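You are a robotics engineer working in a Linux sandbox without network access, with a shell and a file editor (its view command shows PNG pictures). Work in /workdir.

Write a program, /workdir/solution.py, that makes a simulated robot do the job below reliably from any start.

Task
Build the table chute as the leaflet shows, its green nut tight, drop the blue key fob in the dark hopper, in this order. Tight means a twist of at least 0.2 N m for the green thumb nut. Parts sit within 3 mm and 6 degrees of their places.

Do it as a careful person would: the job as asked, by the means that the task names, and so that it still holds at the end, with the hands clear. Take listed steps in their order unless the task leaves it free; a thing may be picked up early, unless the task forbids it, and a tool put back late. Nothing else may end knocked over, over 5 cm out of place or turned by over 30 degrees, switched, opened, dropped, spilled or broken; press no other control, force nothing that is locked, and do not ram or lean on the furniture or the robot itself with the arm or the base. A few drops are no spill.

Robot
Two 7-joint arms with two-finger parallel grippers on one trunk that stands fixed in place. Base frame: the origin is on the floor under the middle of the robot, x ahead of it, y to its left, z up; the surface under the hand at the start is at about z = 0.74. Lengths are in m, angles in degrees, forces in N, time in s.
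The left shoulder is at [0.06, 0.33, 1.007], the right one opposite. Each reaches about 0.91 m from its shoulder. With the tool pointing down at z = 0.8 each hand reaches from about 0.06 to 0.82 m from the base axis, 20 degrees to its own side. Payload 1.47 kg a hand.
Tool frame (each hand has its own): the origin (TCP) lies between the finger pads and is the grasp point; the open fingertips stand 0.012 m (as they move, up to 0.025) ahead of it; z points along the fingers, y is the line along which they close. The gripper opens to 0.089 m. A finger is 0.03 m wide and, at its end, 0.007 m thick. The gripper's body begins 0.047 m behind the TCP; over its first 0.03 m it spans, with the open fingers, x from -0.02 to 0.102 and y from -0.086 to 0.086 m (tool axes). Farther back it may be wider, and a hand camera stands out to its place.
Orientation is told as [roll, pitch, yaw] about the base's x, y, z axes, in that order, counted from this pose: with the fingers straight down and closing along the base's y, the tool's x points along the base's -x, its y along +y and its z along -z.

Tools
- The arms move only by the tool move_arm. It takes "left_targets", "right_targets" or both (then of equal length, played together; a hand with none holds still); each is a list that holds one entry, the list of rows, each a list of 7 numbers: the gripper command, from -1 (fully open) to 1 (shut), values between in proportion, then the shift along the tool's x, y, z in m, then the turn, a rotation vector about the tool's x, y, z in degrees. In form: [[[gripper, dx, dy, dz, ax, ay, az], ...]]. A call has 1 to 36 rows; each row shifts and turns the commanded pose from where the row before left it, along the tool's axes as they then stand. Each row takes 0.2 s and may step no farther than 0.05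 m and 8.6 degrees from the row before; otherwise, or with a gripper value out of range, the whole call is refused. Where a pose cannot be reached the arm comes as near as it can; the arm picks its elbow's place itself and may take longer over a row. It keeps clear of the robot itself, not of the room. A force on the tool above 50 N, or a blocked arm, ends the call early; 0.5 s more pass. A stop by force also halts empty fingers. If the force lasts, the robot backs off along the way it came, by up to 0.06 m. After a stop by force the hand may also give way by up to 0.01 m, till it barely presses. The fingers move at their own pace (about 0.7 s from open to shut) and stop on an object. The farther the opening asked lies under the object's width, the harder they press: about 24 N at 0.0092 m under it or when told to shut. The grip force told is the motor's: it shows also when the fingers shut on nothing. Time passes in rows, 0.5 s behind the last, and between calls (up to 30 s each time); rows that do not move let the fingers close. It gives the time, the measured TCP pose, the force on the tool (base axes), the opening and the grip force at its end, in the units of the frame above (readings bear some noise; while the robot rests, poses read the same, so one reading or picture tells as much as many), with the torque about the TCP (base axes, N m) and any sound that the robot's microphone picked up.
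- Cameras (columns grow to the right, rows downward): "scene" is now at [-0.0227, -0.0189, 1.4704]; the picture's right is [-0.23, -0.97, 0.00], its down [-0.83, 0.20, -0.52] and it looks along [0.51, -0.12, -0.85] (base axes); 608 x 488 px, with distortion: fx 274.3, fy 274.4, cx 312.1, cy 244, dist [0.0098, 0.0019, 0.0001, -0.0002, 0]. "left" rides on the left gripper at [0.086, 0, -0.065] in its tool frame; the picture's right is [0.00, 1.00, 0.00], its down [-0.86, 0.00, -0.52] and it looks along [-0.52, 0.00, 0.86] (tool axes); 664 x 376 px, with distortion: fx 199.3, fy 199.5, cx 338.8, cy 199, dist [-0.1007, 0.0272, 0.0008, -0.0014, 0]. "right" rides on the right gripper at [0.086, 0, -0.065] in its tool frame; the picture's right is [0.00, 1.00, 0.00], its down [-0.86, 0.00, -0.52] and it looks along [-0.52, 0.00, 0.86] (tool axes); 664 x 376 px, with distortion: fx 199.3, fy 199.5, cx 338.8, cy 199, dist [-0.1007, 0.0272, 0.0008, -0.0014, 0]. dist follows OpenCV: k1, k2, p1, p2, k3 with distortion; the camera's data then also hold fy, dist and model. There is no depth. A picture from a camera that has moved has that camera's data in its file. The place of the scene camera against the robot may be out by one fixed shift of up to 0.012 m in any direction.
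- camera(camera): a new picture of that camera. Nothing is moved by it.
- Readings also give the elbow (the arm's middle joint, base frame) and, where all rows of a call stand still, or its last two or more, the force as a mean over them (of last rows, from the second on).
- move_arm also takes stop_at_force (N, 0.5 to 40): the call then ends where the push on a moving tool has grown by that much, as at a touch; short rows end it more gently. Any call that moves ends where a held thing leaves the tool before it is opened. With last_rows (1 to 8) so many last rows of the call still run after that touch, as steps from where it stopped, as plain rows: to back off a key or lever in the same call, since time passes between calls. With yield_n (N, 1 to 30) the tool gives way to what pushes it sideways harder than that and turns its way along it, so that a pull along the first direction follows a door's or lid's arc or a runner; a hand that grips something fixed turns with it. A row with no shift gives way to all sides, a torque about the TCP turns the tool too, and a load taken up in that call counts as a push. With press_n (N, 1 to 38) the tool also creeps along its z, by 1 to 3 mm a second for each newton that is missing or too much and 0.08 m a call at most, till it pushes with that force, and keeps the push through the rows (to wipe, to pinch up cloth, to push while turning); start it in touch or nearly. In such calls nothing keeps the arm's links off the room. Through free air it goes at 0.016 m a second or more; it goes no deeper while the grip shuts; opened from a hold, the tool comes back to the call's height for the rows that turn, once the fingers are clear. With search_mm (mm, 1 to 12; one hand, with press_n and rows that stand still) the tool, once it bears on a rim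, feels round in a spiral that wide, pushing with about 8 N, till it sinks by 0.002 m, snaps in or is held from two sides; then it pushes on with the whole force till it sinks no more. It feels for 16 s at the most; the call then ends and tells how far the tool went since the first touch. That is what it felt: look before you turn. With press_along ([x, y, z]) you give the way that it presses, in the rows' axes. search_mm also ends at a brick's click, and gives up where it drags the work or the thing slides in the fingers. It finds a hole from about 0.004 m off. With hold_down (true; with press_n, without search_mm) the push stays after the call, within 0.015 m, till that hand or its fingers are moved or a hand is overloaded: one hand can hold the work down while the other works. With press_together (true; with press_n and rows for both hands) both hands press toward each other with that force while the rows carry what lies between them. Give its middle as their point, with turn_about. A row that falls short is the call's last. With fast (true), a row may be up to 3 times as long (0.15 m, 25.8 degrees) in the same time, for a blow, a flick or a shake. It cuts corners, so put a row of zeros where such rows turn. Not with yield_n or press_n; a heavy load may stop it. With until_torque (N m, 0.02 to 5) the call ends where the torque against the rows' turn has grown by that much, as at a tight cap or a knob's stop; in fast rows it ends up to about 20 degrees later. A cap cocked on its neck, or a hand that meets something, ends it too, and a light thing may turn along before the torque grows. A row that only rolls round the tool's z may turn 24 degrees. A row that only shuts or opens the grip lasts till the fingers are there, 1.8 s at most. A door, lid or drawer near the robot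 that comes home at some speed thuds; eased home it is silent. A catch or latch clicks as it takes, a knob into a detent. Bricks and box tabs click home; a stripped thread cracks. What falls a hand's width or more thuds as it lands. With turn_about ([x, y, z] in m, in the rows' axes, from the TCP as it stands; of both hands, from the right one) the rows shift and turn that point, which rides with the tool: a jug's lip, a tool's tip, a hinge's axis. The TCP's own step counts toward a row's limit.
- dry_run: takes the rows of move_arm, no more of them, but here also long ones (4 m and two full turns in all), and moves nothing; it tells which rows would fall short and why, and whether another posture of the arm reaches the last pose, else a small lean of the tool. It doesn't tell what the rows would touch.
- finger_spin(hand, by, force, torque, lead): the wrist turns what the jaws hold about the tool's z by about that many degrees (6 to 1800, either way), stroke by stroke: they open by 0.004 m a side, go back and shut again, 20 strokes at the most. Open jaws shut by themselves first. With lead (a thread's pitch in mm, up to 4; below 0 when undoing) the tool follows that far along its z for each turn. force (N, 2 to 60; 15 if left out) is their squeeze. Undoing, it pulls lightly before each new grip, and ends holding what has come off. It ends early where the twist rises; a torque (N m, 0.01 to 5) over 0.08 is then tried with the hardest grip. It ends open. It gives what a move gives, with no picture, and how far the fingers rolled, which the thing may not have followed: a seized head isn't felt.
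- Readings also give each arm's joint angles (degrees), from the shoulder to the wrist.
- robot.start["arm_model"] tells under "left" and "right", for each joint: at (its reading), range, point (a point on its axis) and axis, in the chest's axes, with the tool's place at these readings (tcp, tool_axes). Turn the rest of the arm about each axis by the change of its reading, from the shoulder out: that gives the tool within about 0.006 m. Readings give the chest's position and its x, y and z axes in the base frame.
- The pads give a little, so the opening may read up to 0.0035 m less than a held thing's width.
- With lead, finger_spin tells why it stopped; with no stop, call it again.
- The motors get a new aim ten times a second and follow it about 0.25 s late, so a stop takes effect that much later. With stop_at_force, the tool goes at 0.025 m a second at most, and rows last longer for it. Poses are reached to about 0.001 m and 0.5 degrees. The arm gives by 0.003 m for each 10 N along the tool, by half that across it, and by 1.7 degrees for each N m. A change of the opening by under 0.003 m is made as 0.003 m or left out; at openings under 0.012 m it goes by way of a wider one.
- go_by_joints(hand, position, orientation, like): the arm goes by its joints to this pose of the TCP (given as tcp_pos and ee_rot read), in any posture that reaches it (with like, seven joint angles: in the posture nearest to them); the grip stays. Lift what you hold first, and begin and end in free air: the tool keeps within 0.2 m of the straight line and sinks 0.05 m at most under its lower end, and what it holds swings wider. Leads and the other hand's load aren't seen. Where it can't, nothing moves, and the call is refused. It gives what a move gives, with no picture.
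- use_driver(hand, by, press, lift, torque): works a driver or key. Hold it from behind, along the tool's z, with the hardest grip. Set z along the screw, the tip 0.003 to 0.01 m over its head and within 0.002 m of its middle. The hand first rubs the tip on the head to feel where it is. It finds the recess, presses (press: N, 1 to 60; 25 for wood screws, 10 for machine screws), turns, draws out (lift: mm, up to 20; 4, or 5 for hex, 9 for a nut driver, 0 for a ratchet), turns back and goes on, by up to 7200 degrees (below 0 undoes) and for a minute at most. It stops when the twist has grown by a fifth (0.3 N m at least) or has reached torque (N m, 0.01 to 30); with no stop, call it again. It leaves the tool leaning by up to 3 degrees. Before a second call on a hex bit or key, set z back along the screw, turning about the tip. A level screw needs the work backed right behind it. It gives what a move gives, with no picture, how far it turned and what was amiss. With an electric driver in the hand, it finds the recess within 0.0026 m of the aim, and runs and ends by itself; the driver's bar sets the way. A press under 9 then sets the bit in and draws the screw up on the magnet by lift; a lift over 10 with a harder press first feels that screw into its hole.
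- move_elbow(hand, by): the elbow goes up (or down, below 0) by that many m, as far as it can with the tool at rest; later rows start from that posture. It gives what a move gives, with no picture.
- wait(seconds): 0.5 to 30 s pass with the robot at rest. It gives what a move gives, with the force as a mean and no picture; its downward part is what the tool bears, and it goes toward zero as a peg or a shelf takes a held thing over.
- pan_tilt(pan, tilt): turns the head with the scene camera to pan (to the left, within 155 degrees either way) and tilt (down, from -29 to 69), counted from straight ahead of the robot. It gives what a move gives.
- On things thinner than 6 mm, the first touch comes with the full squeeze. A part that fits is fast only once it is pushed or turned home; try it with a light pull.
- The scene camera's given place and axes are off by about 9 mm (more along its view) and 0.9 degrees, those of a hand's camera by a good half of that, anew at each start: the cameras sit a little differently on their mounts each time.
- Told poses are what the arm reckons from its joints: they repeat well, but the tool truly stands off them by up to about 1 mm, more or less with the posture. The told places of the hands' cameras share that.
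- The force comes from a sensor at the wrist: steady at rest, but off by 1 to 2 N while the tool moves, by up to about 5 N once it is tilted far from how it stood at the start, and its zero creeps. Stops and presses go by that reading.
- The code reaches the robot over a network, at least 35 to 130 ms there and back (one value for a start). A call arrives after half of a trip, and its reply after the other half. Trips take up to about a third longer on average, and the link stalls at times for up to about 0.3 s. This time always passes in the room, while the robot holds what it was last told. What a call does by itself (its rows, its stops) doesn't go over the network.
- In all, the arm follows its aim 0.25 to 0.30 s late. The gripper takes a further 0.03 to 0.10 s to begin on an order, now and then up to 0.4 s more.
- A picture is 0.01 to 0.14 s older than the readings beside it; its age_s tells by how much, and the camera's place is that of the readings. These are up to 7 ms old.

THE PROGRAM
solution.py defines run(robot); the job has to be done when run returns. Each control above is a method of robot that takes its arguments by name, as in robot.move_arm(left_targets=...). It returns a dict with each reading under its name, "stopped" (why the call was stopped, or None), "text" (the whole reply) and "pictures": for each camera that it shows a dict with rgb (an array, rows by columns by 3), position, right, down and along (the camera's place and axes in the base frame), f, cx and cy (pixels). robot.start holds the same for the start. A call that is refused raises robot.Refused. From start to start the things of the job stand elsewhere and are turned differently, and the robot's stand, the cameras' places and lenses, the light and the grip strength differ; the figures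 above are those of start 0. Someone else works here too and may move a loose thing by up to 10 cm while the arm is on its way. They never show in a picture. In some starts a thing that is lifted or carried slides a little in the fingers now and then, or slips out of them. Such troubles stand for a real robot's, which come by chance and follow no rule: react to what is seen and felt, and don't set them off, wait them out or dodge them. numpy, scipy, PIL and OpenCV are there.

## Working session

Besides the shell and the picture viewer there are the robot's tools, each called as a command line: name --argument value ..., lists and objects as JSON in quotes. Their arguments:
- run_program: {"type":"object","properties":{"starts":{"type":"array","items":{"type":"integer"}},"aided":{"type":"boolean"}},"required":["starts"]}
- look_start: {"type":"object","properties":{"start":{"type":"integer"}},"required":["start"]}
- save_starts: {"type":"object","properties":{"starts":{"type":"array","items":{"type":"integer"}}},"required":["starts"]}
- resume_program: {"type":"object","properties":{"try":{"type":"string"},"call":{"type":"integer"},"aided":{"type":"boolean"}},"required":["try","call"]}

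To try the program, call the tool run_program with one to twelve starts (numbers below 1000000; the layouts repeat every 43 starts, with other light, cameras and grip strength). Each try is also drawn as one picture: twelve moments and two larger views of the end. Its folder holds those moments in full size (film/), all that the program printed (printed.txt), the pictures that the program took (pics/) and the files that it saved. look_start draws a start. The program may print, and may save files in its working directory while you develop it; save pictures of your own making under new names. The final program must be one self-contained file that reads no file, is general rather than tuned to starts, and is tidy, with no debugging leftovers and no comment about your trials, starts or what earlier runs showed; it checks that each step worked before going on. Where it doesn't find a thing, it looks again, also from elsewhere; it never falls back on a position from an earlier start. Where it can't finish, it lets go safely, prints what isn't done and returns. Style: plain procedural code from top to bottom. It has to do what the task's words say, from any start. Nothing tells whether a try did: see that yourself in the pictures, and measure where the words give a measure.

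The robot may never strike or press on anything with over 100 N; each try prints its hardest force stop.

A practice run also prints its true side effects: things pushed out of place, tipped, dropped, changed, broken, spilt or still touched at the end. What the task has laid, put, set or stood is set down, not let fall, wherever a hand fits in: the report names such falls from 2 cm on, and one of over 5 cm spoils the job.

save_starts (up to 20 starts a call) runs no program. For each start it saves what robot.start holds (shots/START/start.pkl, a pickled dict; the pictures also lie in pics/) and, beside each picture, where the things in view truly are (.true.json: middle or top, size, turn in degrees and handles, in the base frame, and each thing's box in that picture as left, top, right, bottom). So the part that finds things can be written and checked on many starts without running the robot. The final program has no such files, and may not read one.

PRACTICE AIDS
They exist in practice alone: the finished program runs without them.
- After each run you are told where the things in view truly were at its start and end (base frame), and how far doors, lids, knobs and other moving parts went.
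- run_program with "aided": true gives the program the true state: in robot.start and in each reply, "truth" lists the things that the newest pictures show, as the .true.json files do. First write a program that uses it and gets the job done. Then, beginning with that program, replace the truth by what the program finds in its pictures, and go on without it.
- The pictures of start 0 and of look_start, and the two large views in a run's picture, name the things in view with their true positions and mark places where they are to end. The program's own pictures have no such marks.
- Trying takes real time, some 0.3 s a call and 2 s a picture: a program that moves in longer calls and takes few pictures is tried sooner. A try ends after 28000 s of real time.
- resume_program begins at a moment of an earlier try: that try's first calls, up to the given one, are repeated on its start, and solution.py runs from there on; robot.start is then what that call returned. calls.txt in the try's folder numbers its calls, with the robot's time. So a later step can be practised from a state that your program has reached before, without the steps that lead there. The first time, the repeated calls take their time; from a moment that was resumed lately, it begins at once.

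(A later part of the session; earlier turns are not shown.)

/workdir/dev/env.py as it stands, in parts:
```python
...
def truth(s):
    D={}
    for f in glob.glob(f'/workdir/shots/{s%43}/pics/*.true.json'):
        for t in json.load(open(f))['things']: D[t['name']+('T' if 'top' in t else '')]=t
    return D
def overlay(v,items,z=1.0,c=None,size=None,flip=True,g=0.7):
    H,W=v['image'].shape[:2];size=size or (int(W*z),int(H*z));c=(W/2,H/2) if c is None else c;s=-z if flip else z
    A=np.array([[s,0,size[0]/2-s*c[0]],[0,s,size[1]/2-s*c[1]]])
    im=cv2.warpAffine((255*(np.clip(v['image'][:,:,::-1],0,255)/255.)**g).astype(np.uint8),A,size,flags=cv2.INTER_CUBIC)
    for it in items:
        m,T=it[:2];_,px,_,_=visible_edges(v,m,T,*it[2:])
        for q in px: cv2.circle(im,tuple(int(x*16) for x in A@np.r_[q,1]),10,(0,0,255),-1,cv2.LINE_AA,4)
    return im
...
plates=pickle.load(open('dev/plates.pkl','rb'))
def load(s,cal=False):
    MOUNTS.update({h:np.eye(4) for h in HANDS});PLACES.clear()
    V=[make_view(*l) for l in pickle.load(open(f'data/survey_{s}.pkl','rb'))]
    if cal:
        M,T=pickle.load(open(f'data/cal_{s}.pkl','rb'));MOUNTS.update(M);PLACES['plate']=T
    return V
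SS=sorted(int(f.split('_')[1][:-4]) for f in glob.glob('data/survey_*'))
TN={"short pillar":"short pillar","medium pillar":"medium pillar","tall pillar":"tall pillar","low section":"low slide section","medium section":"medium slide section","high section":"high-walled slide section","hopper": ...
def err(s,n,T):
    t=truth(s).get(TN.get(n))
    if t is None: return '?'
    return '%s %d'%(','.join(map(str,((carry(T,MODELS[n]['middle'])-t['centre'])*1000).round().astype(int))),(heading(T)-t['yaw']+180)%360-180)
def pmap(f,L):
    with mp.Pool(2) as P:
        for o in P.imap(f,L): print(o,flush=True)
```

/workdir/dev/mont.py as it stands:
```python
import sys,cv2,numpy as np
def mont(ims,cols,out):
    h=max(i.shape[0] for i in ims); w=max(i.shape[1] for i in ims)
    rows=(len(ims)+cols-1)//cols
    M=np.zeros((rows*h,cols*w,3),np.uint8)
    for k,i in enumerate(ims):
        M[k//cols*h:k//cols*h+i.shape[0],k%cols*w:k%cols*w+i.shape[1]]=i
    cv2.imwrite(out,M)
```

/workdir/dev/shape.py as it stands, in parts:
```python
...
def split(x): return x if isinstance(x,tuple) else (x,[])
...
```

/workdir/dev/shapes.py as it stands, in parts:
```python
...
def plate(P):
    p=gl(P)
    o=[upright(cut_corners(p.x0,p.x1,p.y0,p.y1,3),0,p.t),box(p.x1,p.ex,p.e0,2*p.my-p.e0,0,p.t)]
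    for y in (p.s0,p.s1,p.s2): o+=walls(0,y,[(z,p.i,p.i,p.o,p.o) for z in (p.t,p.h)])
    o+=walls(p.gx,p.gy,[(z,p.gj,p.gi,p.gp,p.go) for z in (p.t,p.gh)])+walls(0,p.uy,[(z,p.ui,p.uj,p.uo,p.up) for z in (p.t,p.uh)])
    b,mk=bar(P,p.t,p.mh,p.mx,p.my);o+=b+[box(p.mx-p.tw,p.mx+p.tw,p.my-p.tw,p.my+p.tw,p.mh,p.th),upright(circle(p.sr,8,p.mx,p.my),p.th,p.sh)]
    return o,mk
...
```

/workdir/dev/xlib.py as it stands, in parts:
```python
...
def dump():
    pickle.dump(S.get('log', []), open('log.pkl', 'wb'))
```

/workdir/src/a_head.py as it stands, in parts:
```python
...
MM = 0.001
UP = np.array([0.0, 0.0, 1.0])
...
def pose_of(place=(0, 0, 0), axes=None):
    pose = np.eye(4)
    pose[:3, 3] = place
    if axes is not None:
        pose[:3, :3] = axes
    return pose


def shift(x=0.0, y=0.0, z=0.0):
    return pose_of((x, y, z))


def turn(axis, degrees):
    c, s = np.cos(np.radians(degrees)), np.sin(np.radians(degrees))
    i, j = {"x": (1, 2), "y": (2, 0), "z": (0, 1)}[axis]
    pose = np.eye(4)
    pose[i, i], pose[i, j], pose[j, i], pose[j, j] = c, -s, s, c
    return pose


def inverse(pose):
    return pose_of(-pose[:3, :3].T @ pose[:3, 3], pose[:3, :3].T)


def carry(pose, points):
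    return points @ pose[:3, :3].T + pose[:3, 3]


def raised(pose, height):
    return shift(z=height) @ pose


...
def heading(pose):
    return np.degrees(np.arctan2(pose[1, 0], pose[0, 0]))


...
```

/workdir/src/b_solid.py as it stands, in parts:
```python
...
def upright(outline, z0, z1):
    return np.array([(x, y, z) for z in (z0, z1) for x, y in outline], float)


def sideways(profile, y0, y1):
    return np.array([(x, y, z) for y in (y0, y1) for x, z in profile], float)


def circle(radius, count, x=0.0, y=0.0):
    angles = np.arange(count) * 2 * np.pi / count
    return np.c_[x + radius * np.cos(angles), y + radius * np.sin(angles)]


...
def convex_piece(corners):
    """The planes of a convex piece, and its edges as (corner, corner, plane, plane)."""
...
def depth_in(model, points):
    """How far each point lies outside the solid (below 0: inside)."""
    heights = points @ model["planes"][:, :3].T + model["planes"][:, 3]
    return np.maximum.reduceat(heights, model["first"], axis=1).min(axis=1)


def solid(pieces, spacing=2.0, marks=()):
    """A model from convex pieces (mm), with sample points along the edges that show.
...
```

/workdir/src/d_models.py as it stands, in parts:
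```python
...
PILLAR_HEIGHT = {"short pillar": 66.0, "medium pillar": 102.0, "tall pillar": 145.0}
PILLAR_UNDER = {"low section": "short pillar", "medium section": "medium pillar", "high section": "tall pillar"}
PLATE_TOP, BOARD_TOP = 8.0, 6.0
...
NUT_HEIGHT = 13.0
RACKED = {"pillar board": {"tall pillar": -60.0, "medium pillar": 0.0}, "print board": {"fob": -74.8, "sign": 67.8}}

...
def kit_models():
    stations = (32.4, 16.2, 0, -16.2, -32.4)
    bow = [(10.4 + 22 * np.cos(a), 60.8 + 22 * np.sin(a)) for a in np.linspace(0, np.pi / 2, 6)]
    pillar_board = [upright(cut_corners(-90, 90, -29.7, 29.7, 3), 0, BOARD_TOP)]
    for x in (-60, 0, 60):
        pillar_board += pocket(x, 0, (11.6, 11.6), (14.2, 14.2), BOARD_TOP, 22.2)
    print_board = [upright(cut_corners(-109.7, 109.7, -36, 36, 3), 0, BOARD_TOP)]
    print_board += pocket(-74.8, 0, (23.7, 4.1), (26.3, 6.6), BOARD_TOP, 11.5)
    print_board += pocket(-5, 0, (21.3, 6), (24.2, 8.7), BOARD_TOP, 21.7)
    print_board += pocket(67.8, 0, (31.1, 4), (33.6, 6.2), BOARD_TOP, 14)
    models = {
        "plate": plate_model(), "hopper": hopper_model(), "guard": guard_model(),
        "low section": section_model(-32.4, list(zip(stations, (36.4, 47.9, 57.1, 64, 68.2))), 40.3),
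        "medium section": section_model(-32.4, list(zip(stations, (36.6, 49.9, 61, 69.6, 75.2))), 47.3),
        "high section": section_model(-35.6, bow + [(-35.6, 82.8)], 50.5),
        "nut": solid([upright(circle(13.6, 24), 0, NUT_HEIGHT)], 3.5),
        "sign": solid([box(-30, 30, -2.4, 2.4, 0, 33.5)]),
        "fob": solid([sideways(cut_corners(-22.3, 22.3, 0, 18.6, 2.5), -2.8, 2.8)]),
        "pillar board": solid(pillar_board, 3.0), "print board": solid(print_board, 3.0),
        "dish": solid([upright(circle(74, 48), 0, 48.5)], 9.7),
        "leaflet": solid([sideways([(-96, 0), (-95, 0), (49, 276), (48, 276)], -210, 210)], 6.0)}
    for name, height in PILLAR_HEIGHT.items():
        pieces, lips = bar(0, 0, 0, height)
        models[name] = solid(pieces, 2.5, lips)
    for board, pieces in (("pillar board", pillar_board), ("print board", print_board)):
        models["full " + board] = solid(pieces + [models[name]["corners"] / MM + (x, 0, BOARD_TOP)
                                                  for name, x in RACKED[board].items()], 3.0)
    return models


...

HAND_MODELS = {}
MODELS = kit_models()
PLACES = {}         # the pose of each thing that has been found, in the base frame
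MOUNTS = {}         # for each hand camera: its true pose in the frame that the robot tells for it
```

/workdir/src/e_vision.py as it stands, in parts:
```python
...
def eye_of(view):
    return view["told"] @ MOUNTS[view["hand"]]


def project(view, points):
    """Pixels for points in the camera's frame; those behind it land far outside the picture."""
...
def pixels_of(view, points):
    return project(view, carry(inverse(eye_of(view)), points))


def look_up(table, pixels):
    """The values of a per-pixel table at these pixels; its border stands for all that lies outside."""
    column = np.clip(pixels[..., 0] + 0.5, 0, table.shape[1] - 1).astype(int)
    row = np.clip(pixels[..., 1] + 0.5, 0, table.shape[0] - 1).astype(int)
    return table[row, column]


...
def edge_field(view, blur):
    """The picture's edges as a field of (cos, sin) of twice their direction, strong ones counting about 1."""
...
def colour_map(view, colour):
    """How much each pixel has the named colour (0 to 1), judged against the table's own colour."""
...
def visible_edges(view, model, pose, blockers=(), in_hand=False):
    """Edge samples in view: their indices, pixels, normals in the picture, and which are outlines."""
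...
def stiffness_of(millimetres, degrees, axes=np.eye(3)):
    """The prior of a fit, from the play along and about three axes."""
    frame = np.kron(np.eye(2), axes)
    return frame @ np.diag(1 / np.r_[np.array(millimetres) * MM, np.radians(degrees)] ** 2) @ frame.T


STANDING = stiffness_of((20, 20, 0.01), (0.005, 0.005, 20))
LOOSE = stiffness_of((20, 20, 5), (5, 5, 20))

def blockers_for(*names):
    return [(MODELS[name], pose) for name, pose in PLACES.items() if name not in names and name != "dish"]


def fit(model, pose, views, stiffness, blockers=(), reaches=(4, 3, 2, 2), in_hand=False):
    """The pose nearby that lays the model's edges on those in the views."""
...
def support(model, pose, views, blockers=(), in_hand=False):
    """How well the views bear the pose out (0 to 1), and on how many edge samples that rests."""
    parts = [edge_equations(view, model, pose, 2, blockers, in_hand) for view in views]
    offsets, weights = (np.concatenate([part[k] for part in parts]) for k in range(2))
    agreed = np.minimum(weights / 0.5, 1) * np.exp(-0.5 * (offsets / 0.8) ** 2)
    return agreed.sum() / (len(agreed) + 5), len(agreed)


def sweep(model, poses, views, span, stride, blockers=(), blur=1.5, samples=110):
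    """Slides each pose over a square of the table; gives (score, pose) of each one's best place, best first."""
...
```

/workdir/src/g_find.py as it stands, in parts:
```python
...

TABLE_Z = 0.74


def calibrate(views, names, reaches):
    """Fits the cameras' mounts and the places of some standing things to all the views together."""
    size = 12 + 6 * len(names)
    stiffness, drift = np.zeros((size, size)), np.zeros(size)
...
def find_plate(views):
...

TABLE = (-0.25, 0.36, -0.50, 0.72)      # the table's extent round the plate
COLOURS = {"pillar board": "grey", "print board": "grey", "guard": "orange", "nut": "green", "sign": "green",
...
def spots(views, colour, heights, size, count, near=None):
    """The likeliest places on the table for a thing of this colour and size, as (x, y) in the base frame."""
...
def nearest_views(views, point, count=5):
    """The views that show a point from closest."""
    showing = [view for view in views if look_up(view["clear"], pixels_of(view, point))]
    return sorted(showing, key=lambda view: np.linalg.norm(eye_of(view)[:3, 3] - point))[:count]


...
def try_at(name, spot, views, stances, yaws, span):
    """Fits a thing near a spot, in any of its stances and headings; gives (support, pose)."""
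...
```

```bash
cd /workdir; cat > dev/t9.py <<'E'
exec(open("dev/env.py").read())
def stances_of(name):
    m=MODELS[name];com=m['points'].mean(axis=0);hull=ConvexHull(m['corners']);out=[]
    planes,_=convex_piece(m['corners'])
    for pl in planes:
        foot=com-(pl[:3]@com+pl[3])*pl[:3]
        others=[q for q in planes if q is not pl and q[:3]@pl[:3]<0.9999]
        margin=min(-(q[:3]@foot+q[3])/max(np.linalg.norm(np.cross(q[:3],pl[:3])),1e-6) for q in others)
        height=-(pl[:3]@com+pl[3])
        if margin>0: out.append((np.round(pl[:3],2),round(float(np.degrees(np.arctan2(margin,height))))))
    return out
for n in ('guard','hopper','low section','high section','sign','fob','short pillar'): print(n,stances_of(n))
def lay(name,down):
    R=Rotation.align_vectors([[0,0,-1]],[down])[0].as_matrix();P=pose_of(axes=R)
    return raised(P,-carry(P,MODELS[name]['corners'])[:,2].min())
MODELS['rim']=solid([upright(circle(74,48),47.5,48.5)],4.8)
def one(s):
    out=[];V=load(s,True);PLACES.update(pickle.load(open(f'data/pl_{s}.pkl','rb')));t=time.time();T=PLACES['plate']
    n='guard';m=MODELS[n];sp=spots(V,'orange',[.012],.06,2);vs=nearest_views(V,np.r_[sp[0],.75]);bl=blockers_for(n)
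    R=[]
    for st in (lay(n,[0,.984,-.178]),lay(n,[0,-1,0]),lay(n,[0,-.91,.41])):
        _,P=try_at(n,sp[0],V,[st],range(0,360,10),.015)
        P=fit(m,P,vs,stiffness_of((20,20,10),(10,10,20)),bl,(5,4,3,2,2));R.append((support(m,P,vs,bl)[0],P))
    P=max(R,key=lambda e:e[0])[1];PLACES[n]=P;tr=truth(s).get(TN[n])
    out.append('guard %s %s tilt %.0f/%d roll %.0f'%(np.round([r[0] for r in R],2),err(s,n,P),np.degrees(np.arccos(P[2,2])),tr['tilt'],np.degrees(np.arcsin(P[2,0]))))
    m=MODELS['rim'];vs=V[2:]
    f=sweep(m,[T@shift(x,y,z) for x in np.arange(-.16,.3,.12) for y in np.arange(-.4,.7,.12) for z in (0.006,)],vs,.06,.004,blockers_for('dish'),blur=1.2)
    R=[]
    for _,P in f[:4]:
        P=fit(m,P,vs,LOOSE,blockers_for('dish'),(3,3,2,2));R.append((support(m,P,vs,blockers_for('dish'))[0],P))
    P=max(R,key=lambda e:e[0])[1];PLACES['dish']=P
    out.append('dish %s %s %s tilt %.1f'%(np.round([x[0] for x in f[:4]],2),np.round([r[0] for r in R],2),err(s,'dish',P),np.degrees(np.arccos(P[2,2]))))
    n='short pillar';sp=spots(V,None,[.015,.035,.055],.025,8)
    R=[max(try_at(n,p,V,[np.eye(4)],range(0,90,15),.009),try_at(n,p,V,[lay(n,[1,0,0])],range(0,180,10),.018),key=lambda e:e[0]) for p in sp]
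    P=max(R,key=lambda e:e[0])[1];PLACES[n]=P
    out.append('short %s %s'%(np.round([r[0] for r in R],2),err(s,n,P)))
    calibrate(V,[n for n in PLACES if n not in ('dish','guard','leaflet')],(3,2,2))
    out.append('\n   '+' | '.join(err(s,n,PLACES[n]).split()[0] for n in PLACES)+' plate %s %.2f'%(((PLACES['plate'][:2,3]-plates[s])*1000).round(1),heading(PLACES['plate'])))
    return '%d t%.0f '%(s,time.time()-t)+'; '.join(out)
pmap(one,SS)
E
python dev/t9.py
```

```text
guard [(array([-0., -1.,  0.]), 38), (array([ 0.  ,  0.98, -0.18]), 72)]
hopper [(array([-0., -0.,  1.]), 44), (array([-0.  , -0.95, -0.3 ]), 6), (array([-0.95, -0.  , -0.3 ]), 18), (array([ 0.,  0., -1.]), 55), (array([ 0.95, -0.  , -0.3 ]), 18)]
low section [(array([-1.,  0., -0.]), 42), (array([ 0.,  0., -1.]), 43), (array([1., 0., 0.]), 12), (array([-0., -1.,  0.]), 42), (array([ 0.49, -0.  ,  0.87]), 14), (array([-0.,  1., -0.]), 42)]
high section [(array([ 0.,  0., -1.]), 32), (array([-1., -0., -0.]), 39), (array([ 1., -0.,  0.]), 26), (array([-0., -0.,  1.]), 18), (array([-0., -1., -0.]), 51), (array([ 0.71, -0.  ,  0.71]), 0), (array([ 0.45, -0.  ,  0.89]), 0), (array([0., 1., 0.]), 51)]
sign [(array([-0., -0., -1.]), 8), (array([ 0., -1.,  0.]), 82), (array([ 1., -0., -0.]), 5), (array([-1., -0., -0.]), 5), (array([ 0.,  1., -0.]), 82), (array([-0., -0.,  1.]), 8)]
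fob [(array([-0., -0.,  1.]), 17), (array([-0., -0., -1.]), 17), (array([-0., -1.,  0.]), 73), (array([-1., -0., -0.]), 7), (array([-0.,  1., -0.]), 73), (array([1., 0., 0.]), 7)]
short pillar [(array([-0., -0., -1.]), 17), (array([ 0., -1.,  0.]), 45), (array([ 1., -0., -0.]), 45), (array([-1., -0., -0.]), 45), (array([ 0.,  1., -0.]), 45), (array([-0., -0.,  1.]), 17)]
0 t7 guard [0.83 0.59 0.57] 1,-1,-1 179 tilt 83/81 roll -1; dish [0.43 0.22 0.18 0.13] [0.56 0.34 0.39 0.29] 5,0,4 91 tilt 3.8; short [0.3  0.4  0.34 0.68 0.32 0.33 0.47 0.42] 0,0,0 177; 
   ? | ? | ? | -1,-1,1 | 0,1,0 | 2,-1,0 | 1,0,0 | 2,0,0 | 2,0,0 | 2,0,0 | 0,-1,1 | 1,-1,0 | 0,1,0 | 1,-1,-1 | 5,0,4 | 1,0,0 plate [1.1 0.4] -0.13
4 t7 guard [0.88 0.51 0.49] -1,-1,-1 179 tilt 82/81 roll 0; dish [0.43 0.21 0.16 0.16] [0.63 0.37 0.25 0.42] 0,-2,4 88 tilt 1.9; short [0.68 0.39 0.39 0.3  0.4  0.41 0.32 0.37] 0,0,0 -87; 
   ? | -20,4,5 | 1,1,0 | 0,0,1 | 0,1,0 | -1,0,0 | 0,1,0 | 0,-1,0 | 0,0,0 | 0,-1,0 | 0,1,1 | 0,1,0 | 0,2,0 | -1,-1,-1 | 0,-2,4 | 0,1,0 plate [-0.2  1.4] -0.31
7 t6 guard [0.85 0.57 0.58] 1,-1,-1 179 tilt 82/81 roll 1; dish [0.3  0.14 0.13 0.11] [0.63 0.12 0.28 0.39] -3,1,6 -179 tilt 3.5; short [0.67 0.34 0.52 0.37 0.32 0.37 0.3  0.5 ] -1,0,0 0; 
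   ? | ? | -2,1,0 | -2,0,0 | -2,0,0 | 1,0,0 | 0,0,0 | 1,-1,0 | 1,-1,0 | 2,0,0 | -1,0,0 | -2,0,1 | -1,1,0 | 1,-1,-1 | -3,1,6 | -1,0,0 plate [0.1 0.3] -0.06
9 t6 guard [0.8  0.61 0.6 ] 1,0,0 -179 tilt 78/77 roll -3; dish [0.32 0.14 0.13 0.13] [0.58 0.15 0.24 0.26] ? tilt 6.7; short [0.45 0.33 0.35 0.33 0.37 0.3  0.3  0.29] 286,-153,-23 169; 
   ? | ? | ? | 0,-1,1 | 0,-1,0 | ? | 1,1,0 | 1,0,0 | 0,0,0 | 0,0,0 | 1,0,1 | 1,0,0 | 1,0,0 | 1,0,0 | ? | 287,-154,-23 plate [0.9 1.1] -0.28
11 t7 guard [0.77 0.58 0.55] -2,0,2 178 tilt 76/77 roll -1; dish [0.3  0.14 0.12 0.12] [0.62 0.36 0.25 0.25] -1,2,0 179 tilt 5.7; short [0.4  0.42 0.36 0.36 0.4  0.47 0.36 0.36] -308,-269,8 -151; 
   ? | ? | ? | 1,2,1 | 0,1,0 | -1,0,0 | -1,-1,0 | -2,-1,0 | -1,-1,0 | -1,-2,0 | 0,1,0 | -1,3,1 | 0,3,0 | -2,0,2 | -1,2,0 | -308,-268,8 plate [-0.8  1.6] -0.53
14 t7 guard [0.78 0.54 0.55] -1,-1,0 179 tilt 82/81 roll 0; dish [0.43 0.23 0.19 0.16] [0.55 0.37 0.42 0.27] ? tilt 2.6; short [0.29 0.4  0.37 0.37 0.38 0.3  0.25 0.43] -194,-370,-15 103; 
   ? | ? | ? | 0,0,1 | 1,3,0 | -1,0,0 | -1,0,0 | -2,0,0 | 21,-33,0 | -1,-1,0 | 0,1,0 | 0,2,1 | 0,1,0 | -1,-1,0 | ? | -195,-372,-15 plate [-0.6  1.1] -0.38
17 t7 guard [0.78 0.51 0.53] 1,2,2 179 tilt 79/79 roll -7; dish [0.29 0.28 0.18 0.11] [0.61 0.61 0.26 0.28] 0,1,1 -124 tilt 5.0; short [0.44 0.4  0.33 0.37 0.28 0.34 0.36 0.41] 150,233,-23 -178; 
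   ? | ? | ? | 0,-1,1 | 0,0,0 | 1,4,0 | 1,3,0 | 0,4,0 | 0,3,0 | 0,4,0 | 1,0,1 | 1,1,0 | 0,1,0 | 1,2,2 | 0,1,1 | 150,234,-23 plate [0.4 1.8] -0.41
22 t7 guard [0.79 0.57 0.52] 1,-1,-2 179 tilt 97/98 roll -1; dish [0.43 0.23 0.18 0.15] [0.54 0.36 0.4  0.32] 1,-3,-2 89 tilt 2.9; short [0.32 0.33 0.4  0.41 0.34 0.47 0.42 0.31] 282,-375,-23 121; 
   ? | ? | ? | 1,-2,0 | 0,-1,0 | 0,1,0 | 1,0,0 | 0,1,0 | -1,0,0 | -1,1,0 | 1,0,0 | 1,0,1 | 2,-1,0 | 1,-1,-2 | 1,-3,-2 | 282,-375,-23 plate [0.4 0.3] -0.42
23 t7 guard [0.77 0.54 0.53] 0,0,3 179 tilt 84/81 roll 3; dish [0.39 0.21 0.15 0.13] [0.59 0.31 0.36 0.19] ? tilt 4.3; short [0.38 0.32 0.39 0.36 0.35 0.45 0.32 0.38] 74,98,-23 -160; 
   ? | ? | ? | -1,-1,1 | -2,0,0 | ? | 2,4,0 | 2,2,0 | 1,2,0 | 2,3,0 | 1,-1,1 | 2,0,0 | 1,0,0 | 0,0,3 | ? | 74,98,-23 plate [1.2 1.4] -0.13
30 t7 guard [0.82 0.55 0.56] -3,1,0 -179 tilt 83/81 roll 2; dish [0.34 0.13 0.12 0.12] [0.59 0.26 0.21 0.25] ? tilt 5.0; short [0.32 0.32 0.22 0.36 0.3  0.33 0.36 0.37] 110,-282,-15 82; 
   ? | ? | ? | 2,-1,1 | 1,0,0 | ? | 0,1,0 | -1,1,0 | -2,0,0 | -2,-1,0 | 1,1,0 | 2,1,1 | 0,0,0 | -3,1,0 | ? | 110,-284,-15 plate [-0.7  1. ] -0.57
32 t7 guard [0.87 0.64 0.6 ] 1,-1,-1 -179 tilt 82/81 roll -1; dish [0.4  0.19 0.16 0.15] [0.54 0.39 0.41 0.27] ? tilt 1.7; short [0.58 0.32 0.38 0.33 0.64 0.37 0.3  0.48] 1,0,0 -179; 
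   ? | ? | ? | 1,-1,1 | 1,-1,0 | ? | 0,-1,0 | -1,-1,0 | 0,-1,0 | 0,-2,0 | 1,0,0 | 1,0,1 | 1,0,0 | 1,-1,-1 | ? | 1,0,0 plate [0.2 0.3] -0.40
38 t7 guard [0.83 0.58 0.55] -2,1,2 -179 tilt 84/81 roll -4; dish [0.43 0.23 0.17 0.14] [0.57 0.35 0.35 0.25] ? tilt 4.2; short [0.37 0.36 0.42 0.37 0.35 0.41 0.37 0.37] 179,-338,-15 -26; 
   ? | ? | ? | -2,2,0 | -2,2,0 | -1,0,0 | -2,0,0 | -1,-1,0 | 0,0,0 | -1,0,0 | -2,2,1 | -1,1,0 | -1,1,0 | -2,1,2 | ? | 178,-340,-15 plate [-0.8  1.6] -0.25
```

```bash
cd /workdir; python - <<'E'
p='src/g_find.py';s=open(p).read()
a=s.index('TABLE = (')
s=s[:a]+'''def unexplained(view, colour):
    """The view with all that the known things explain masked out, for a search by colour or (None) by edges."""
    clear = view["clear"].copy()
    for name, pose in PLACES.items():
        model = MODELS[name]
        if not colour:
            for x, y in visible_edges(view, model, pose)[1]:
                cv2.circle(clear, (int(x + 0.5), int(y + 0.5)), 2, 0, -1)
        for piece in np.split(model["corners"], model["cuts"]):
            if name != "dish" and (name != "plate" or colour == "grey" or piece[:, 2].min() > 0):
                piece = carry(inverse(eye_of(view)) @ pose, piece)
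                rim = (piece + np.linspace(0, 1, 7)[:, None, None, None] * (piece[:, None] - piece)).reshape(-1, 3)
                if np.sum(rim[:, 2] > 0.03) > 2:
                    cv2.fillConvexPoly(clear, cv2.convexHull(project(view, rim[rim[:, 2] > 0.03]).astype(np.int32)), 0)
    return clear


def table_grid(stride, near):
    """Points that cover the table, and which of them lie close enough to where a thing was."""
    grid = np.mgrid[TABLE[0]:TABLE[1]:stride, TABLE[2]:TABLE[3]:stride, 0:1]
    floor = carry(PLACES["plate"], grid.reshape(3, -1).T)
    wanted = np.full(len(floor), True) if near is None else np.linalg.norm(floor[:, :2] - near[:2], axis=1) < 0.13 + stride
    return floor, grid.shape[1:3], wanted


def coloured_spots(views, colour, size, height, near):
    """The likeliest places for a blob of this colour and size, as (x, y)."""
    floor, shape, wanted = table_grid(0.004, near)
    total, weight = 0, 0.3
    for view in views:
        clear = unexplained(view, colour)
        nearness = np.minimum(1, (0.5 / np.linalg.norm(floor - eye_of(view)[:3, 3], axis=1)) ** 3)
        for share in (0.3, 0.7):
            pixels = pixels_of(view, floor + share * height * UP)
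            counts = nearness * look_up(clear, pixels)
            total, weight = total + counts * look_up(colour_map(view, colour), pixels), weight + counts
    votes = (total / weight).reshape(shape)
    votes = np.subtract(*(cv2.GaussianBlur(votes, (0, 0), share * size / 0.004) for share in (0.3, 0.7)))
    votes[[0, -1]], votes[:, [0, -1]] = 1, 1
    peaks = np.flatnonzero(((votes >= cv2.dilate(votes, np.ones((7, 7)))) & (votes > 0.02) & (votes < 1)).ravel() & wanted)
    return floor[peaks[np.argsort(-votes.ravel()[peaks])][:6], :2]


def nearest_views(views, point, count=5):
    """The views that show a point from closest."""
    showing = [view for view in views if look_up(view["clear"], pixels_of(view, point))]
    return sorted(showing, key=lambda view: np.linalg.norm(eye_of(view)[:3, 3] - point))[:count]


def set_at(name, pose, spot):
    """A pose on level ground, moved to bring the thing's middle over a spot of the table or the plate."""
    probe = carry(inverse(PLACES["plate"]), np.array([[*spot[:2], TABLE_Z + 0.004]]))
    floor = TABLE_Z + PLATE_TOP * MM * (depth_in(MODELS["plate"], probe)[0] < 0)
    return shift(*(spot[:2] - carry(pose, MODELS[name]["middle"])[:2]), floor) @ pose


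def middle_of(name, pose=None):
    return carry(PLACES[name] if pose is None else pose, MODELS[name]["middle"])


def settle(name, pose, views, reaches=(5, 3, 2, 2)):
    """Fits a thing that stands level, or that leans if the views clearly say so; gives (support, pose)."""
    model, blockers = MODELS[name], blockers_for(name)
    views = nearest_views(views, middle_of(name, pose))
    if not views:
        return 0.0, pose
    level = fit(model, pose, views, STANDING, blockers, reaches)
    results = [(support(model, level, views, blockers)[0], level)]
    if name in ("guard", "dish"):
        leaning = fit(model, level, views, LOOSE, blockers, reaches)
        results.append((support(model, leaning, views, blockers)[0] - 0.02, leaning))
    return max(results, key=lambda entry: entry[0])


def sightings(name, views, stances, near=None):
    """Places where the thing may be, in any of these stances; gives (support, pose), best first."""
    model, blockers, colour = MODELS[name], blockers_for(name), COLOURS.get(name)
    yaws = {"nut": [0], "dish": [0]}.get(name, np.arange(0, 360, 6 if model["radius"] > 0.09 else 10))
    rough = []
    for stance in stances:
        size = np.ptp(carry(stance, model["corners"]), axis=0)
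        turns = yaws if colour else yaws[:9:2] if size[0] == size[1] else yaws[:18]
        poses = [turn("z", yaw) @ stance for yaw in turns]
        if colour:
            span = max(0.25 * size[:2].max(), 0.009)
            for spot in coloured_spots(views, colour, size[:2].mean(), size[2], near):
                rough += sweep(model, [set_at(name, pose, spot) for pose in poses], nearest_views(views, np.r_[spot, TABLE_Z]),
                               span, max(span / 8, 0.003), blockers)[:2]
        else:
            floor, _, wanted = table_grid(0.08, near)
            bare = [dict(view, maps={1.2: edge_field(view, 1.2) * unexplained(view, None)[..., None]}) for view in views]
            for spot in floor[wanted] + (0.04, 0.04, 0):
                rough += sweep(model, [set_at(name, pose, spot) for pose in poses], nearest_views(bare, spot),
                               0.04, 0.004, blur=1.2, samples=60)[:1]
    found = [settle(name, pose, views) for _, pose in sorted(rough, key=lambda entry: -entry[0])[:6]]
    found.sort(key=lambda entry: -entry[0])
    if found and name in ("hopper", *PILLAR_UNDER):
        found += [settle(name, found[0][1] @ turn("z", yaw), views) for yaw in (90, 180, 270)]
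    return sorted(found, key=lambda entry: -entry[0])


def find(name, views, stances, near=None):
    """Looks for a thing in the views and notes its place; tells whether it was found."""
    PLACES.pop(name, None)
    for backing, pose in sightings(name, views, stances, near):
        rivals = [other for other in PILLAR_UNDER if name in PILLAR_UNDER and other != name and other not in PLACES]
        if backing > SEEN and all(settle(other, pose, views)[0] < backing for other in rivals):
            PLACES[name] = pose
            return True
    return False


def find_leaflet(views):
    tiles = [PLACES["plate"] @ shift(0.3, y) @ turn("z", yaw) for y in (-0.16, 0, 0.16) for yaw in range(-21, 22, 3)]
    best = sweep(MODELS["leaflet"], tiles, views, 0.08, 0.008, blur=2.0)[0][1]
    PLACES["leaflet"] = fit(MODELS["leaflet"], best, views, STANDING, reaches=(6, 4, 3, 2))


def find_everything(views):
    """Notes the places of all the things that the views show, and how the cameras sit on their mounts."""
    find_plate(views)
    calibrate(views, ["plate"], (6, 5, 4, 3, 2))
    find_leaflet(views)
    for board, racked in RACKED.items():
        if find("full " + board, views, STANCES[board][:1]):
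            PLACES[board] = PLACES.pop("full " + board)
            for name, x in racked.items():
                backing, pose = settle(name, PLACES[board] @ shift(x * MM, 0, BOARD_TOP * MM), views, (2,))
                if backing > 0.35:
                    PLACES[name] = pose
    for stances in (slice(1), slice(1, None)):
        for name in ("guard", "nut", "hopper", "high section", "medium section", "low section", "dish", "sign", "fob",
                     "tall pillar", "medium pillar", "short pillar"):
            if name not in PLACES:
                find(name, views, STANCES[name][stances])
    calibrate(views, [name for name in PLACES if name not in ("dish", "guard", "leaflet")], (3, 2, 2))


'''
s=s.replace('''TABLE_Z = 0.74
''','''TABLE_Z = 0.74
TABLE = (-0.26, 0.38, -0.50, 0.72)      # where things may lie, counted from the plate
SEEN = 0.5                              # the support from which a thing counts as seen
COLOURS = {"full pillar board": "grey", "full print board": "grey", "guard": "orange", "nut": "green", "sign": "green",
           "fob": "blue", "hopper": "dark", "low section": "dark", "medium section": "dark", "high section": "dark"}
''')
open(p,'w').write(s)
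p='src/d_models.py';s=open(p).read()
s=s.replace('"dish": solid([upright(circle(74, 48), 0, 48.5)], 9.7)','"dish": solid([upright(circle(74, 48), 47.5, 48.5)], 4.8)')
s=s.replace('''HAND_MODELS = {}
MODELS = kit_models()
''','''def stances_of(name):
    """The ways in which a thing can rest on level ground, its usual one first."""
    sides = [(1, 0, 0), (-1, 0, 0), (0, 1, 0), (0, -1, 0)]
    downs = {"guard": [(0, 0.984, -0.178), (0, -1, 0)], "sign": [(0, 0, -1), (0, 1, 0)], "fob": [(0, 0, -1), (0, 1, 0)],
             "hopper": [(0, 0, -1), (0, 0, 1), (0.95, 0, -0.3), (-0.95, 0, -0.3)],
             **{pillar: [(0, 0, -1), (1, 0, 0)] for pillar in PILLAR_HEIGHT},
             **{section: [(0, 0, -1)] + sides for section in PILLAR_UNDER}}.get(name, [])
    turns = [pose_of(axes=Rotation.align_vectors([-UP], [down])[0].as_matrix()) for down in downs]
    return [raised(pose, -carry(pose, MODELS[name]["corners"])[:, 2].min()) for pose in turns] or [np.eye(4)]


HAND_MODELS = {}
MODELS = kit_models()
STANCES = {name: stances_of(name) for name in MODELS}
''')
open(p,'w').write(s)
p='src/e_vision.py';s=open(p).read()
s=s.replace('LOOSE = stiffness_of((20, 20, 5), (5, 5, 20))','LOOSE = stiffness_of((20, 20, 8), (8, 8, 20))')
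open(p,'w').write(s)
E
cat > dev/t10.py <<'E'
exec(open("dev/env.py").read())
def one(s):
    V=load(s);t=time.time();find_everything(V)
    pickle.dump((dict(MOUNTS),PLACES['plate']),open(f'data/cal_{s}.pkl','wb'));pickle.dump(dict(PLACES),open(f'data/pl_{s}.pkl','wb'))
    o=[]
    for n in TN:
        if n not in PLACES: o.append(n+' MISSING');continue
        e=err(s,n,PLACES[n])
        if e!='?' and n!='leaflet' and max(abs(int(x)) for x in e.split()[0].split(','))>(2 if n!='dish' else 99): o.append(n+' '+e)
    return '%d t%.0f '%(s,time.time()-t)+'; '.join(o)+' short %.2f'%(settle('short pillar',PLACES['short pillar'],V)[0] if 'short pillar' in PLACES else 0)
pmap(one,[int(a) for a in sys.argv[1:]] or SS)
E
python dev/t10.py
```

```text
0 t48 medium pillar MISSING; tall pillar -1,-1,-5 90; pillar board MISSING short 0.67
4 t38 short pillar MISSING short 0.00
7 t32 short pillar -1,0,-8 -87 short 0.63
9 t47 medium pillar 21,67,-6 100; tall pillar MISSING; dish MISSING; pillar board MISSING short 0.75
11 t39 medium section -1,3,1 0; high section 0,3,0 0 short 0.81
14 t62 medium pillar MISSING; tall pillar MISSING; pillar board MISSING short 0.64
17 t51 short pillar MISSING; medium pillar -261,-145,-6 138; tall pillar 0,2,-6 176; hopper 0,3,0 0; nut 0,4,0 -52; sign 0,4,0 0; fob 1,3,0 0; print board 1,4,0 0; pillar board MISSING short 0.00
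22 t32 guard -1,0,15 0 short 0.73
23 t28 short pillar 0,3,0 -63; nut 2,3,0 151; guard 0,0,3 179; fob 2,4,0 0 short 0.57
30 t26 guard -3,0,0 -179 short 0.63
32 t28  short 0.65
38 t24  short 0.67
```

```bash
cd /workdir; python - <<'E'
p='src/g_find.py';s=open(p).read()
a=s.index('def sightings');b=s.index('def find(')
s=s[:a]+'''def sightings(name, views, stances, near=None):
    """Places where the thing may be, in any of these stances; gives (support, pose), best first."""
    model, blockers, colour = MODELS[name], blockers_for(name), COLOURS.get(name)
    yaws = [0] if name in ("nut", "dish") else np.arange(0, 360, 6 if model["radius"] > 0.09 else 10)
    rough = []
    for stance in stances:
        size = np.ptp(carry(stance, model["corners"]), axis=0)
        if colour:
            span = max(0.35 * size[:2].max(), 0.009)
            for spot in coloured_spots(views, colour, size[:2].mean(), size[2], near):
                poses = [set_at(name, turn("z", yaw) @ stance, spot) for yaw in yaws]
                rough += sweep(model, poses, nearest_views(views, np.r_[spot, TABLE_Z]), span, max(span / 9, 0.003), blockers)[:2]
        else:
            floor, _, wanted = table_grid(0.08, near)
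            bare = [dict(view, maps={1.2: edge_field(view, 1.2) * unexplained(view, None)[..., None]}) for view in views]
            tiles = []
            for spot in floor[wanted] + (0.04, 0.04, 0):
                poses = [set_at(name, turn("z", yaw) @ stance, spot) for yaw in (yaws[:9:2] if size[2] > size[0] else yaws[:18])]
                tiles += sweep(model, poses, nearest_views(bare, spot), 0.04, 0.004, blur=1.2, samples=60)[:1]
            for _, pose in sorted(tiles, key=lambda entry: -entry[0])[:12]:
                poses = [set_at(name, raised(pose, -pose[2, 3] + stance[2, 3]), middle_of(name, pose))]
                rough += sweep(model, poses, nearest_views(views, pose[:3, 3]), 0.008, 0.002, blockers, blur=1.0)
    found = sorted((settle(name, pose, views) for _, pose in rough), key=lambda entry: -entry[0])
    if found and colour and name != "nut":
        middle = middle_of(name, found[0][1]) if name != "hopper" else found[0][1][:3, 3]
        found += [settle(name, shift(*middle) @ turn("z", yaw) @ shift(*-middle) @ found[0][1], views) for yaw in (90, 180, 270)]
    return sorted(found, key=lambda entry: -entry[0])


'''+s[b:]
s=s.replace('''        leaning = fit(model, level, views, LOOSE, blockers, reaches)
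''','''        leaning = fit(model, level, views, LOOSE, blockers, reaches[:2] + reaches)
''')
open(p,'w').write(s)
p='src/d_models.py';s=open(p).read()
s=s.replace('RACKED = {"pillar board": {"tall pillar": -60.0, "medium pillar": 0.0}, "print board": {"fob": -74.8, "sign": 67.8}}','RACKED = {"print board": {"fob": -74.8, "sign": 67.8}, "pillar board": {"tall pillar": -60.0, "medium pillar": 0.0}}')
open(p,'w').write(s)
E
python dev/t10.py
```

```text
0 t36  short 0.68
4 t35  short 0.68
7 t36  short 0.68
9 t34 dish MISSING short 0.76
11 t32 short pillar 50,173,23 151; medium section -1,3,1 0; high section 0,3,0 0 short 0.09
14 t33 medium pillar 1,3,0 -2; high section 468,-240,0 129 short 0.64
17 t36 hopper 0,3,0 0; nut 0,4,0 -61; sign 0,4,0 0; fob 1,3,0 0; print board 1,4,0 0 short 0.70
22 t37 guard -1,0,15 0 short 0.73
23 t30 nut 1,3,0 152; guard 0,0,3 179; fob 2,4,0 0 short 0.58
30 t30 guard -3,0,0 -179 short 0.63
32 t41 short pillar MISSING short 0.00
38 t29  short 0.67
```

```bash
cd /workdir; cat > dev/t11.py <<'E'
exec(open("dev/env.py").read())
def one(a):
    s,n=a;V=load(s,True);PLACES.update(pickle.load(open(f'data/pl_{s}.pkl','rb')));PLACES.pop(n,None)
    if n=='high section': [PLACES.pop(k) for k in ('low section','medium section','short pillar','dish')]
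    o=['%d %s'%a]
    for b,P in sightings(n,V,STANCES[n][:1])[:4]:
        vs=nearest_views(V,middle_of(n,P));o.append('  %.2f %s rel %s %s'%(b,err(s,n,P),(middle_of(n,P)-PLACES['plate'][:3,3]).round(3),[(round(float(x),2),k) for x,k in (support(MODELS[n],P,[v],blockers_for(n)) for v in vs)]))
    return '\n'.join(o)
pmap(one,[(11,'short pillar'),(32,'short pillar'),(14,'high section'),(9,'dish'),(23,'short pillar')])
E
python dev/t11.py
```

```text
11 short pillar
  0.28 -458,-128,23 98 rel [-0.221  0.336  0.033] [(0.15, 144), (0.44, 124), (0.27, 127), (0.15, 100), (0.32, 144)]
  0.26 -88,-570,23 67 rel [ 0.149 -0.106  0.033] [(0.28, 96), (0.3, 120), (0.12, 77), (0.29, 72), (0.26, 84)]
  0.26 -483,-541,23 82 rel [-0.246 -0.078  0.033] [(0.29, 144), (0.35, 84), (0.17, 103), (0.15, 111), (0.27, 144)]
  0.25 -458,-287,23 105 rel [-0.221  0.177  0.033] [(0.15, 144), (0.64, 84), (0.21, 144), (0.24, 126), (0.17, 176)]
32 short pillar
  0.47 -2,0,0 148 rel [-0.008  0.202  0.041] [(0.61, 84), (0.32, 99), (0.51, 133), (0.38, 107), (0.47, 153)]
  0.31 79,-162,0 125 rel [0.072 0.04  0.041] [(0.34, 84), (0.36, 144), (0.16, 115), (0.36, 144), (0.24, 103)]
  0.26 281,406,-8 173 rel [0.275 0.607 0.033] [(0.4, 92), (0.08, 79)]
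  0.23 300,480,-8 164 rel [0.293 0.682 0.033] [(0.02, 92)]
14 high section
  0.60 0,1,0 0 rel [-0.128  0.334  0.041] [(0.64, 280), (0.57, 253), (0.55, 273), (0.55, 278), (0.64, 280)]
  0.60 0,1,0 0 rel [-0.128  0.334  0.041] [(0.65, 280), (0.57, 253), (0.55, 273), (0.55, 278), (0.64, 280)]
  0.57 448,-222,0 58 rel [0.32  0.111 0.041] [(0.84, 33), (0.21, 122), (0.0, 0), (0.0, 0), (0.42, 85)]
  0.50 -1,2,0 179 rel [-0.128  0.334  0.041] [(0.52, 261), (0.46, 252), (0.46, 273), (0.5, 257), (0.51, 272)]
9 dish
  0.51 ? rel [-0.137  0.174  0.049] [(0.55, 96), (0.43, 118), (0.8, 85), (0.45, 124), (0.4, 117)]
  0.40 ? rel [-0.136  0.161  0.04 ] [(0.42, 118), (0.35, 122), (0.38, 72), (0.51, 100), (0.36, 132)]
  0.22 ? rel [-0.265  0.008  0.048] [(0.16, 102), (0.19, 132), (0.33, 126), (0.12, 84), (0.23, 84)]
  0.16 ? rel [0.123 0.751 0.043] [(0.02, 75), (0.09, 134), (0.27, 136), (0.19, 138)]
23 short pillar
  0.62 0,1,0 0 rel [0.18  0.136 0.033] [(0.52, 145), (0.64, 152), (0.48, 132), (0.68, 98), (0.75, 101)]
  0.53 -2,2,0 -48 rel [0.178 0.137 0.033] [(0.39, 144), (0.54, 144), (0.53, 144), (0.61, 92), (0.52, 100)]
  0.25 -431,158,0 -3 rel [-0.251  0.293  0.033] [(0.34, 144), (0.46, 84), (0.26, 118), (0.07, 92), (0.09, 126)]
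  0.21 -406,-68,0 -47 rel [-0.227  0.066  0.033] [(0.15, 104), (0.29, 107), (0.29, 144), (0.03, 94), (0.17, 48)]
```

```bash
cd /workdir; python - <<'E'
p='src/g_find.py';s=open(p).read()
a=s.index('    found = sorted((settle');b=s.index('def find(')
s=s[:a]+'''    found = [(*settle(name, pose, views), pose) for _, pose in rough]
    found = [entry for entry in found if name == "dish" or not overlaps(model, entry[1], blockers, 0.005)]
    if found and name not in ("nut", "dish"):
        pose = max(found, key=lambda entry: entry[0])[2]
        middle = pose[:3, 3] if name == "hopper" else middle_of(name, pose)
        found += [settle(name, shift(*middle) @ turn("z", yaw) @ shift(*-middle) @ pose, views)
                  for yaw in ((90, 180, 270) if colour else (22, 45, 68))]
    return sorted((entry[:2] for entry in found), key=lambda entry: -entry[0])


'''+s[b:]
s=s.replace('SEEN = 0.5   ','SEEN = 0.45  ')
s=s.replace('''def settle(''','''def overlaps(model, pose, others, depth):
    return any(depth_in(other, carry(inverse(other_pose) @ pose, model["points"])).min() < -depth
               for other, other_pose in others)


def settle(''')
open(p,'w').write(s)
p='src/e_vision.py';s=open(p).read()
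s=s.replace('(len(agreed) + 5)','(len(agreed) + 15)')
open(p,'w').write(s)
p='src/d_models.py';s=open(p).read()
s=s.replace('0, NUT_HEIGHT)], 3.5)','0, NUT_HEIGHT)], 1.2)')
s=s.replace('solid([sideways([(-96, 0), (-95, 0), (49, 276), (48, 276)], -210, 210)], 6.0)','solid([sideways([(-96, 0), (96, 0), (49, 276)], -210, 210)], 6.0)')
open(p,'w').write(s)
E
python dev/t10.py
```

```text
0 t35  short 0.66
4 t33  short 0.67
7 t34  short 0.66
9 t34  short 0.75
11 t35 short pillar 46,165,23 164; medium section -1,3,1 0; high section 0,3,0 0 short 0.06
14 t38 medium pillar 1,3,0 -2 short 0.63
17 t48 hopper 0,3,0 0; nut 0,4,0 -76; sign 0,4,0 0; fob 1,3,0 -1; print board 1,4,0 0 short 0.69
22 t46 guard -1,0,15 0 short 0.72
23 t37 nut 1,3,0 136; guard 0,0,3 179; fob 2,4,0 0 short 0.60
30 t36 guard -3,0,0 -179 short 0.62
32 t35 short pillar -2,-5,0 -179 short 0.49
38 t35  short 0.66
```

```bash
cd /workdir; cat > dev/t11.py <<'E'
exec(open("dev/env.py").read())
ims=[]
for s,n in ((11,'short pillar'),(22,'guard'),(32,'short pillar')):
    V=load(s,True);PLACES.update(pickle.load(open(f'data/pl_{s}.pkl','rb')));P=PLACES[n]
    vs=nearest_views(V,middle_of(n));print([(round(float(x),2),k) for x,k in (support(MODELS[n],P,[v],blockers_for(n)) for v in vs)])
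    for v in (vs+vs+vs)[:5]: ims.append(overlay(v,[(MODELS[n],P,blockers_for(n))],4,pixels_of(v,middle_of(n)),(360,360)))
mont(ims,5,'view/a.png')
E
python dev/t11.py
```

```text
[(0.03, 111), (0.07, 55), (0.61, 26)]
[(0.59, 166), (0.51, 182), (0.46, 183), (0.49, 182), (0.58, 185)]
[(0.28, 84), (0.4, 144), (0.52, 129), (0.5, 82), (0.44, 139)]
```

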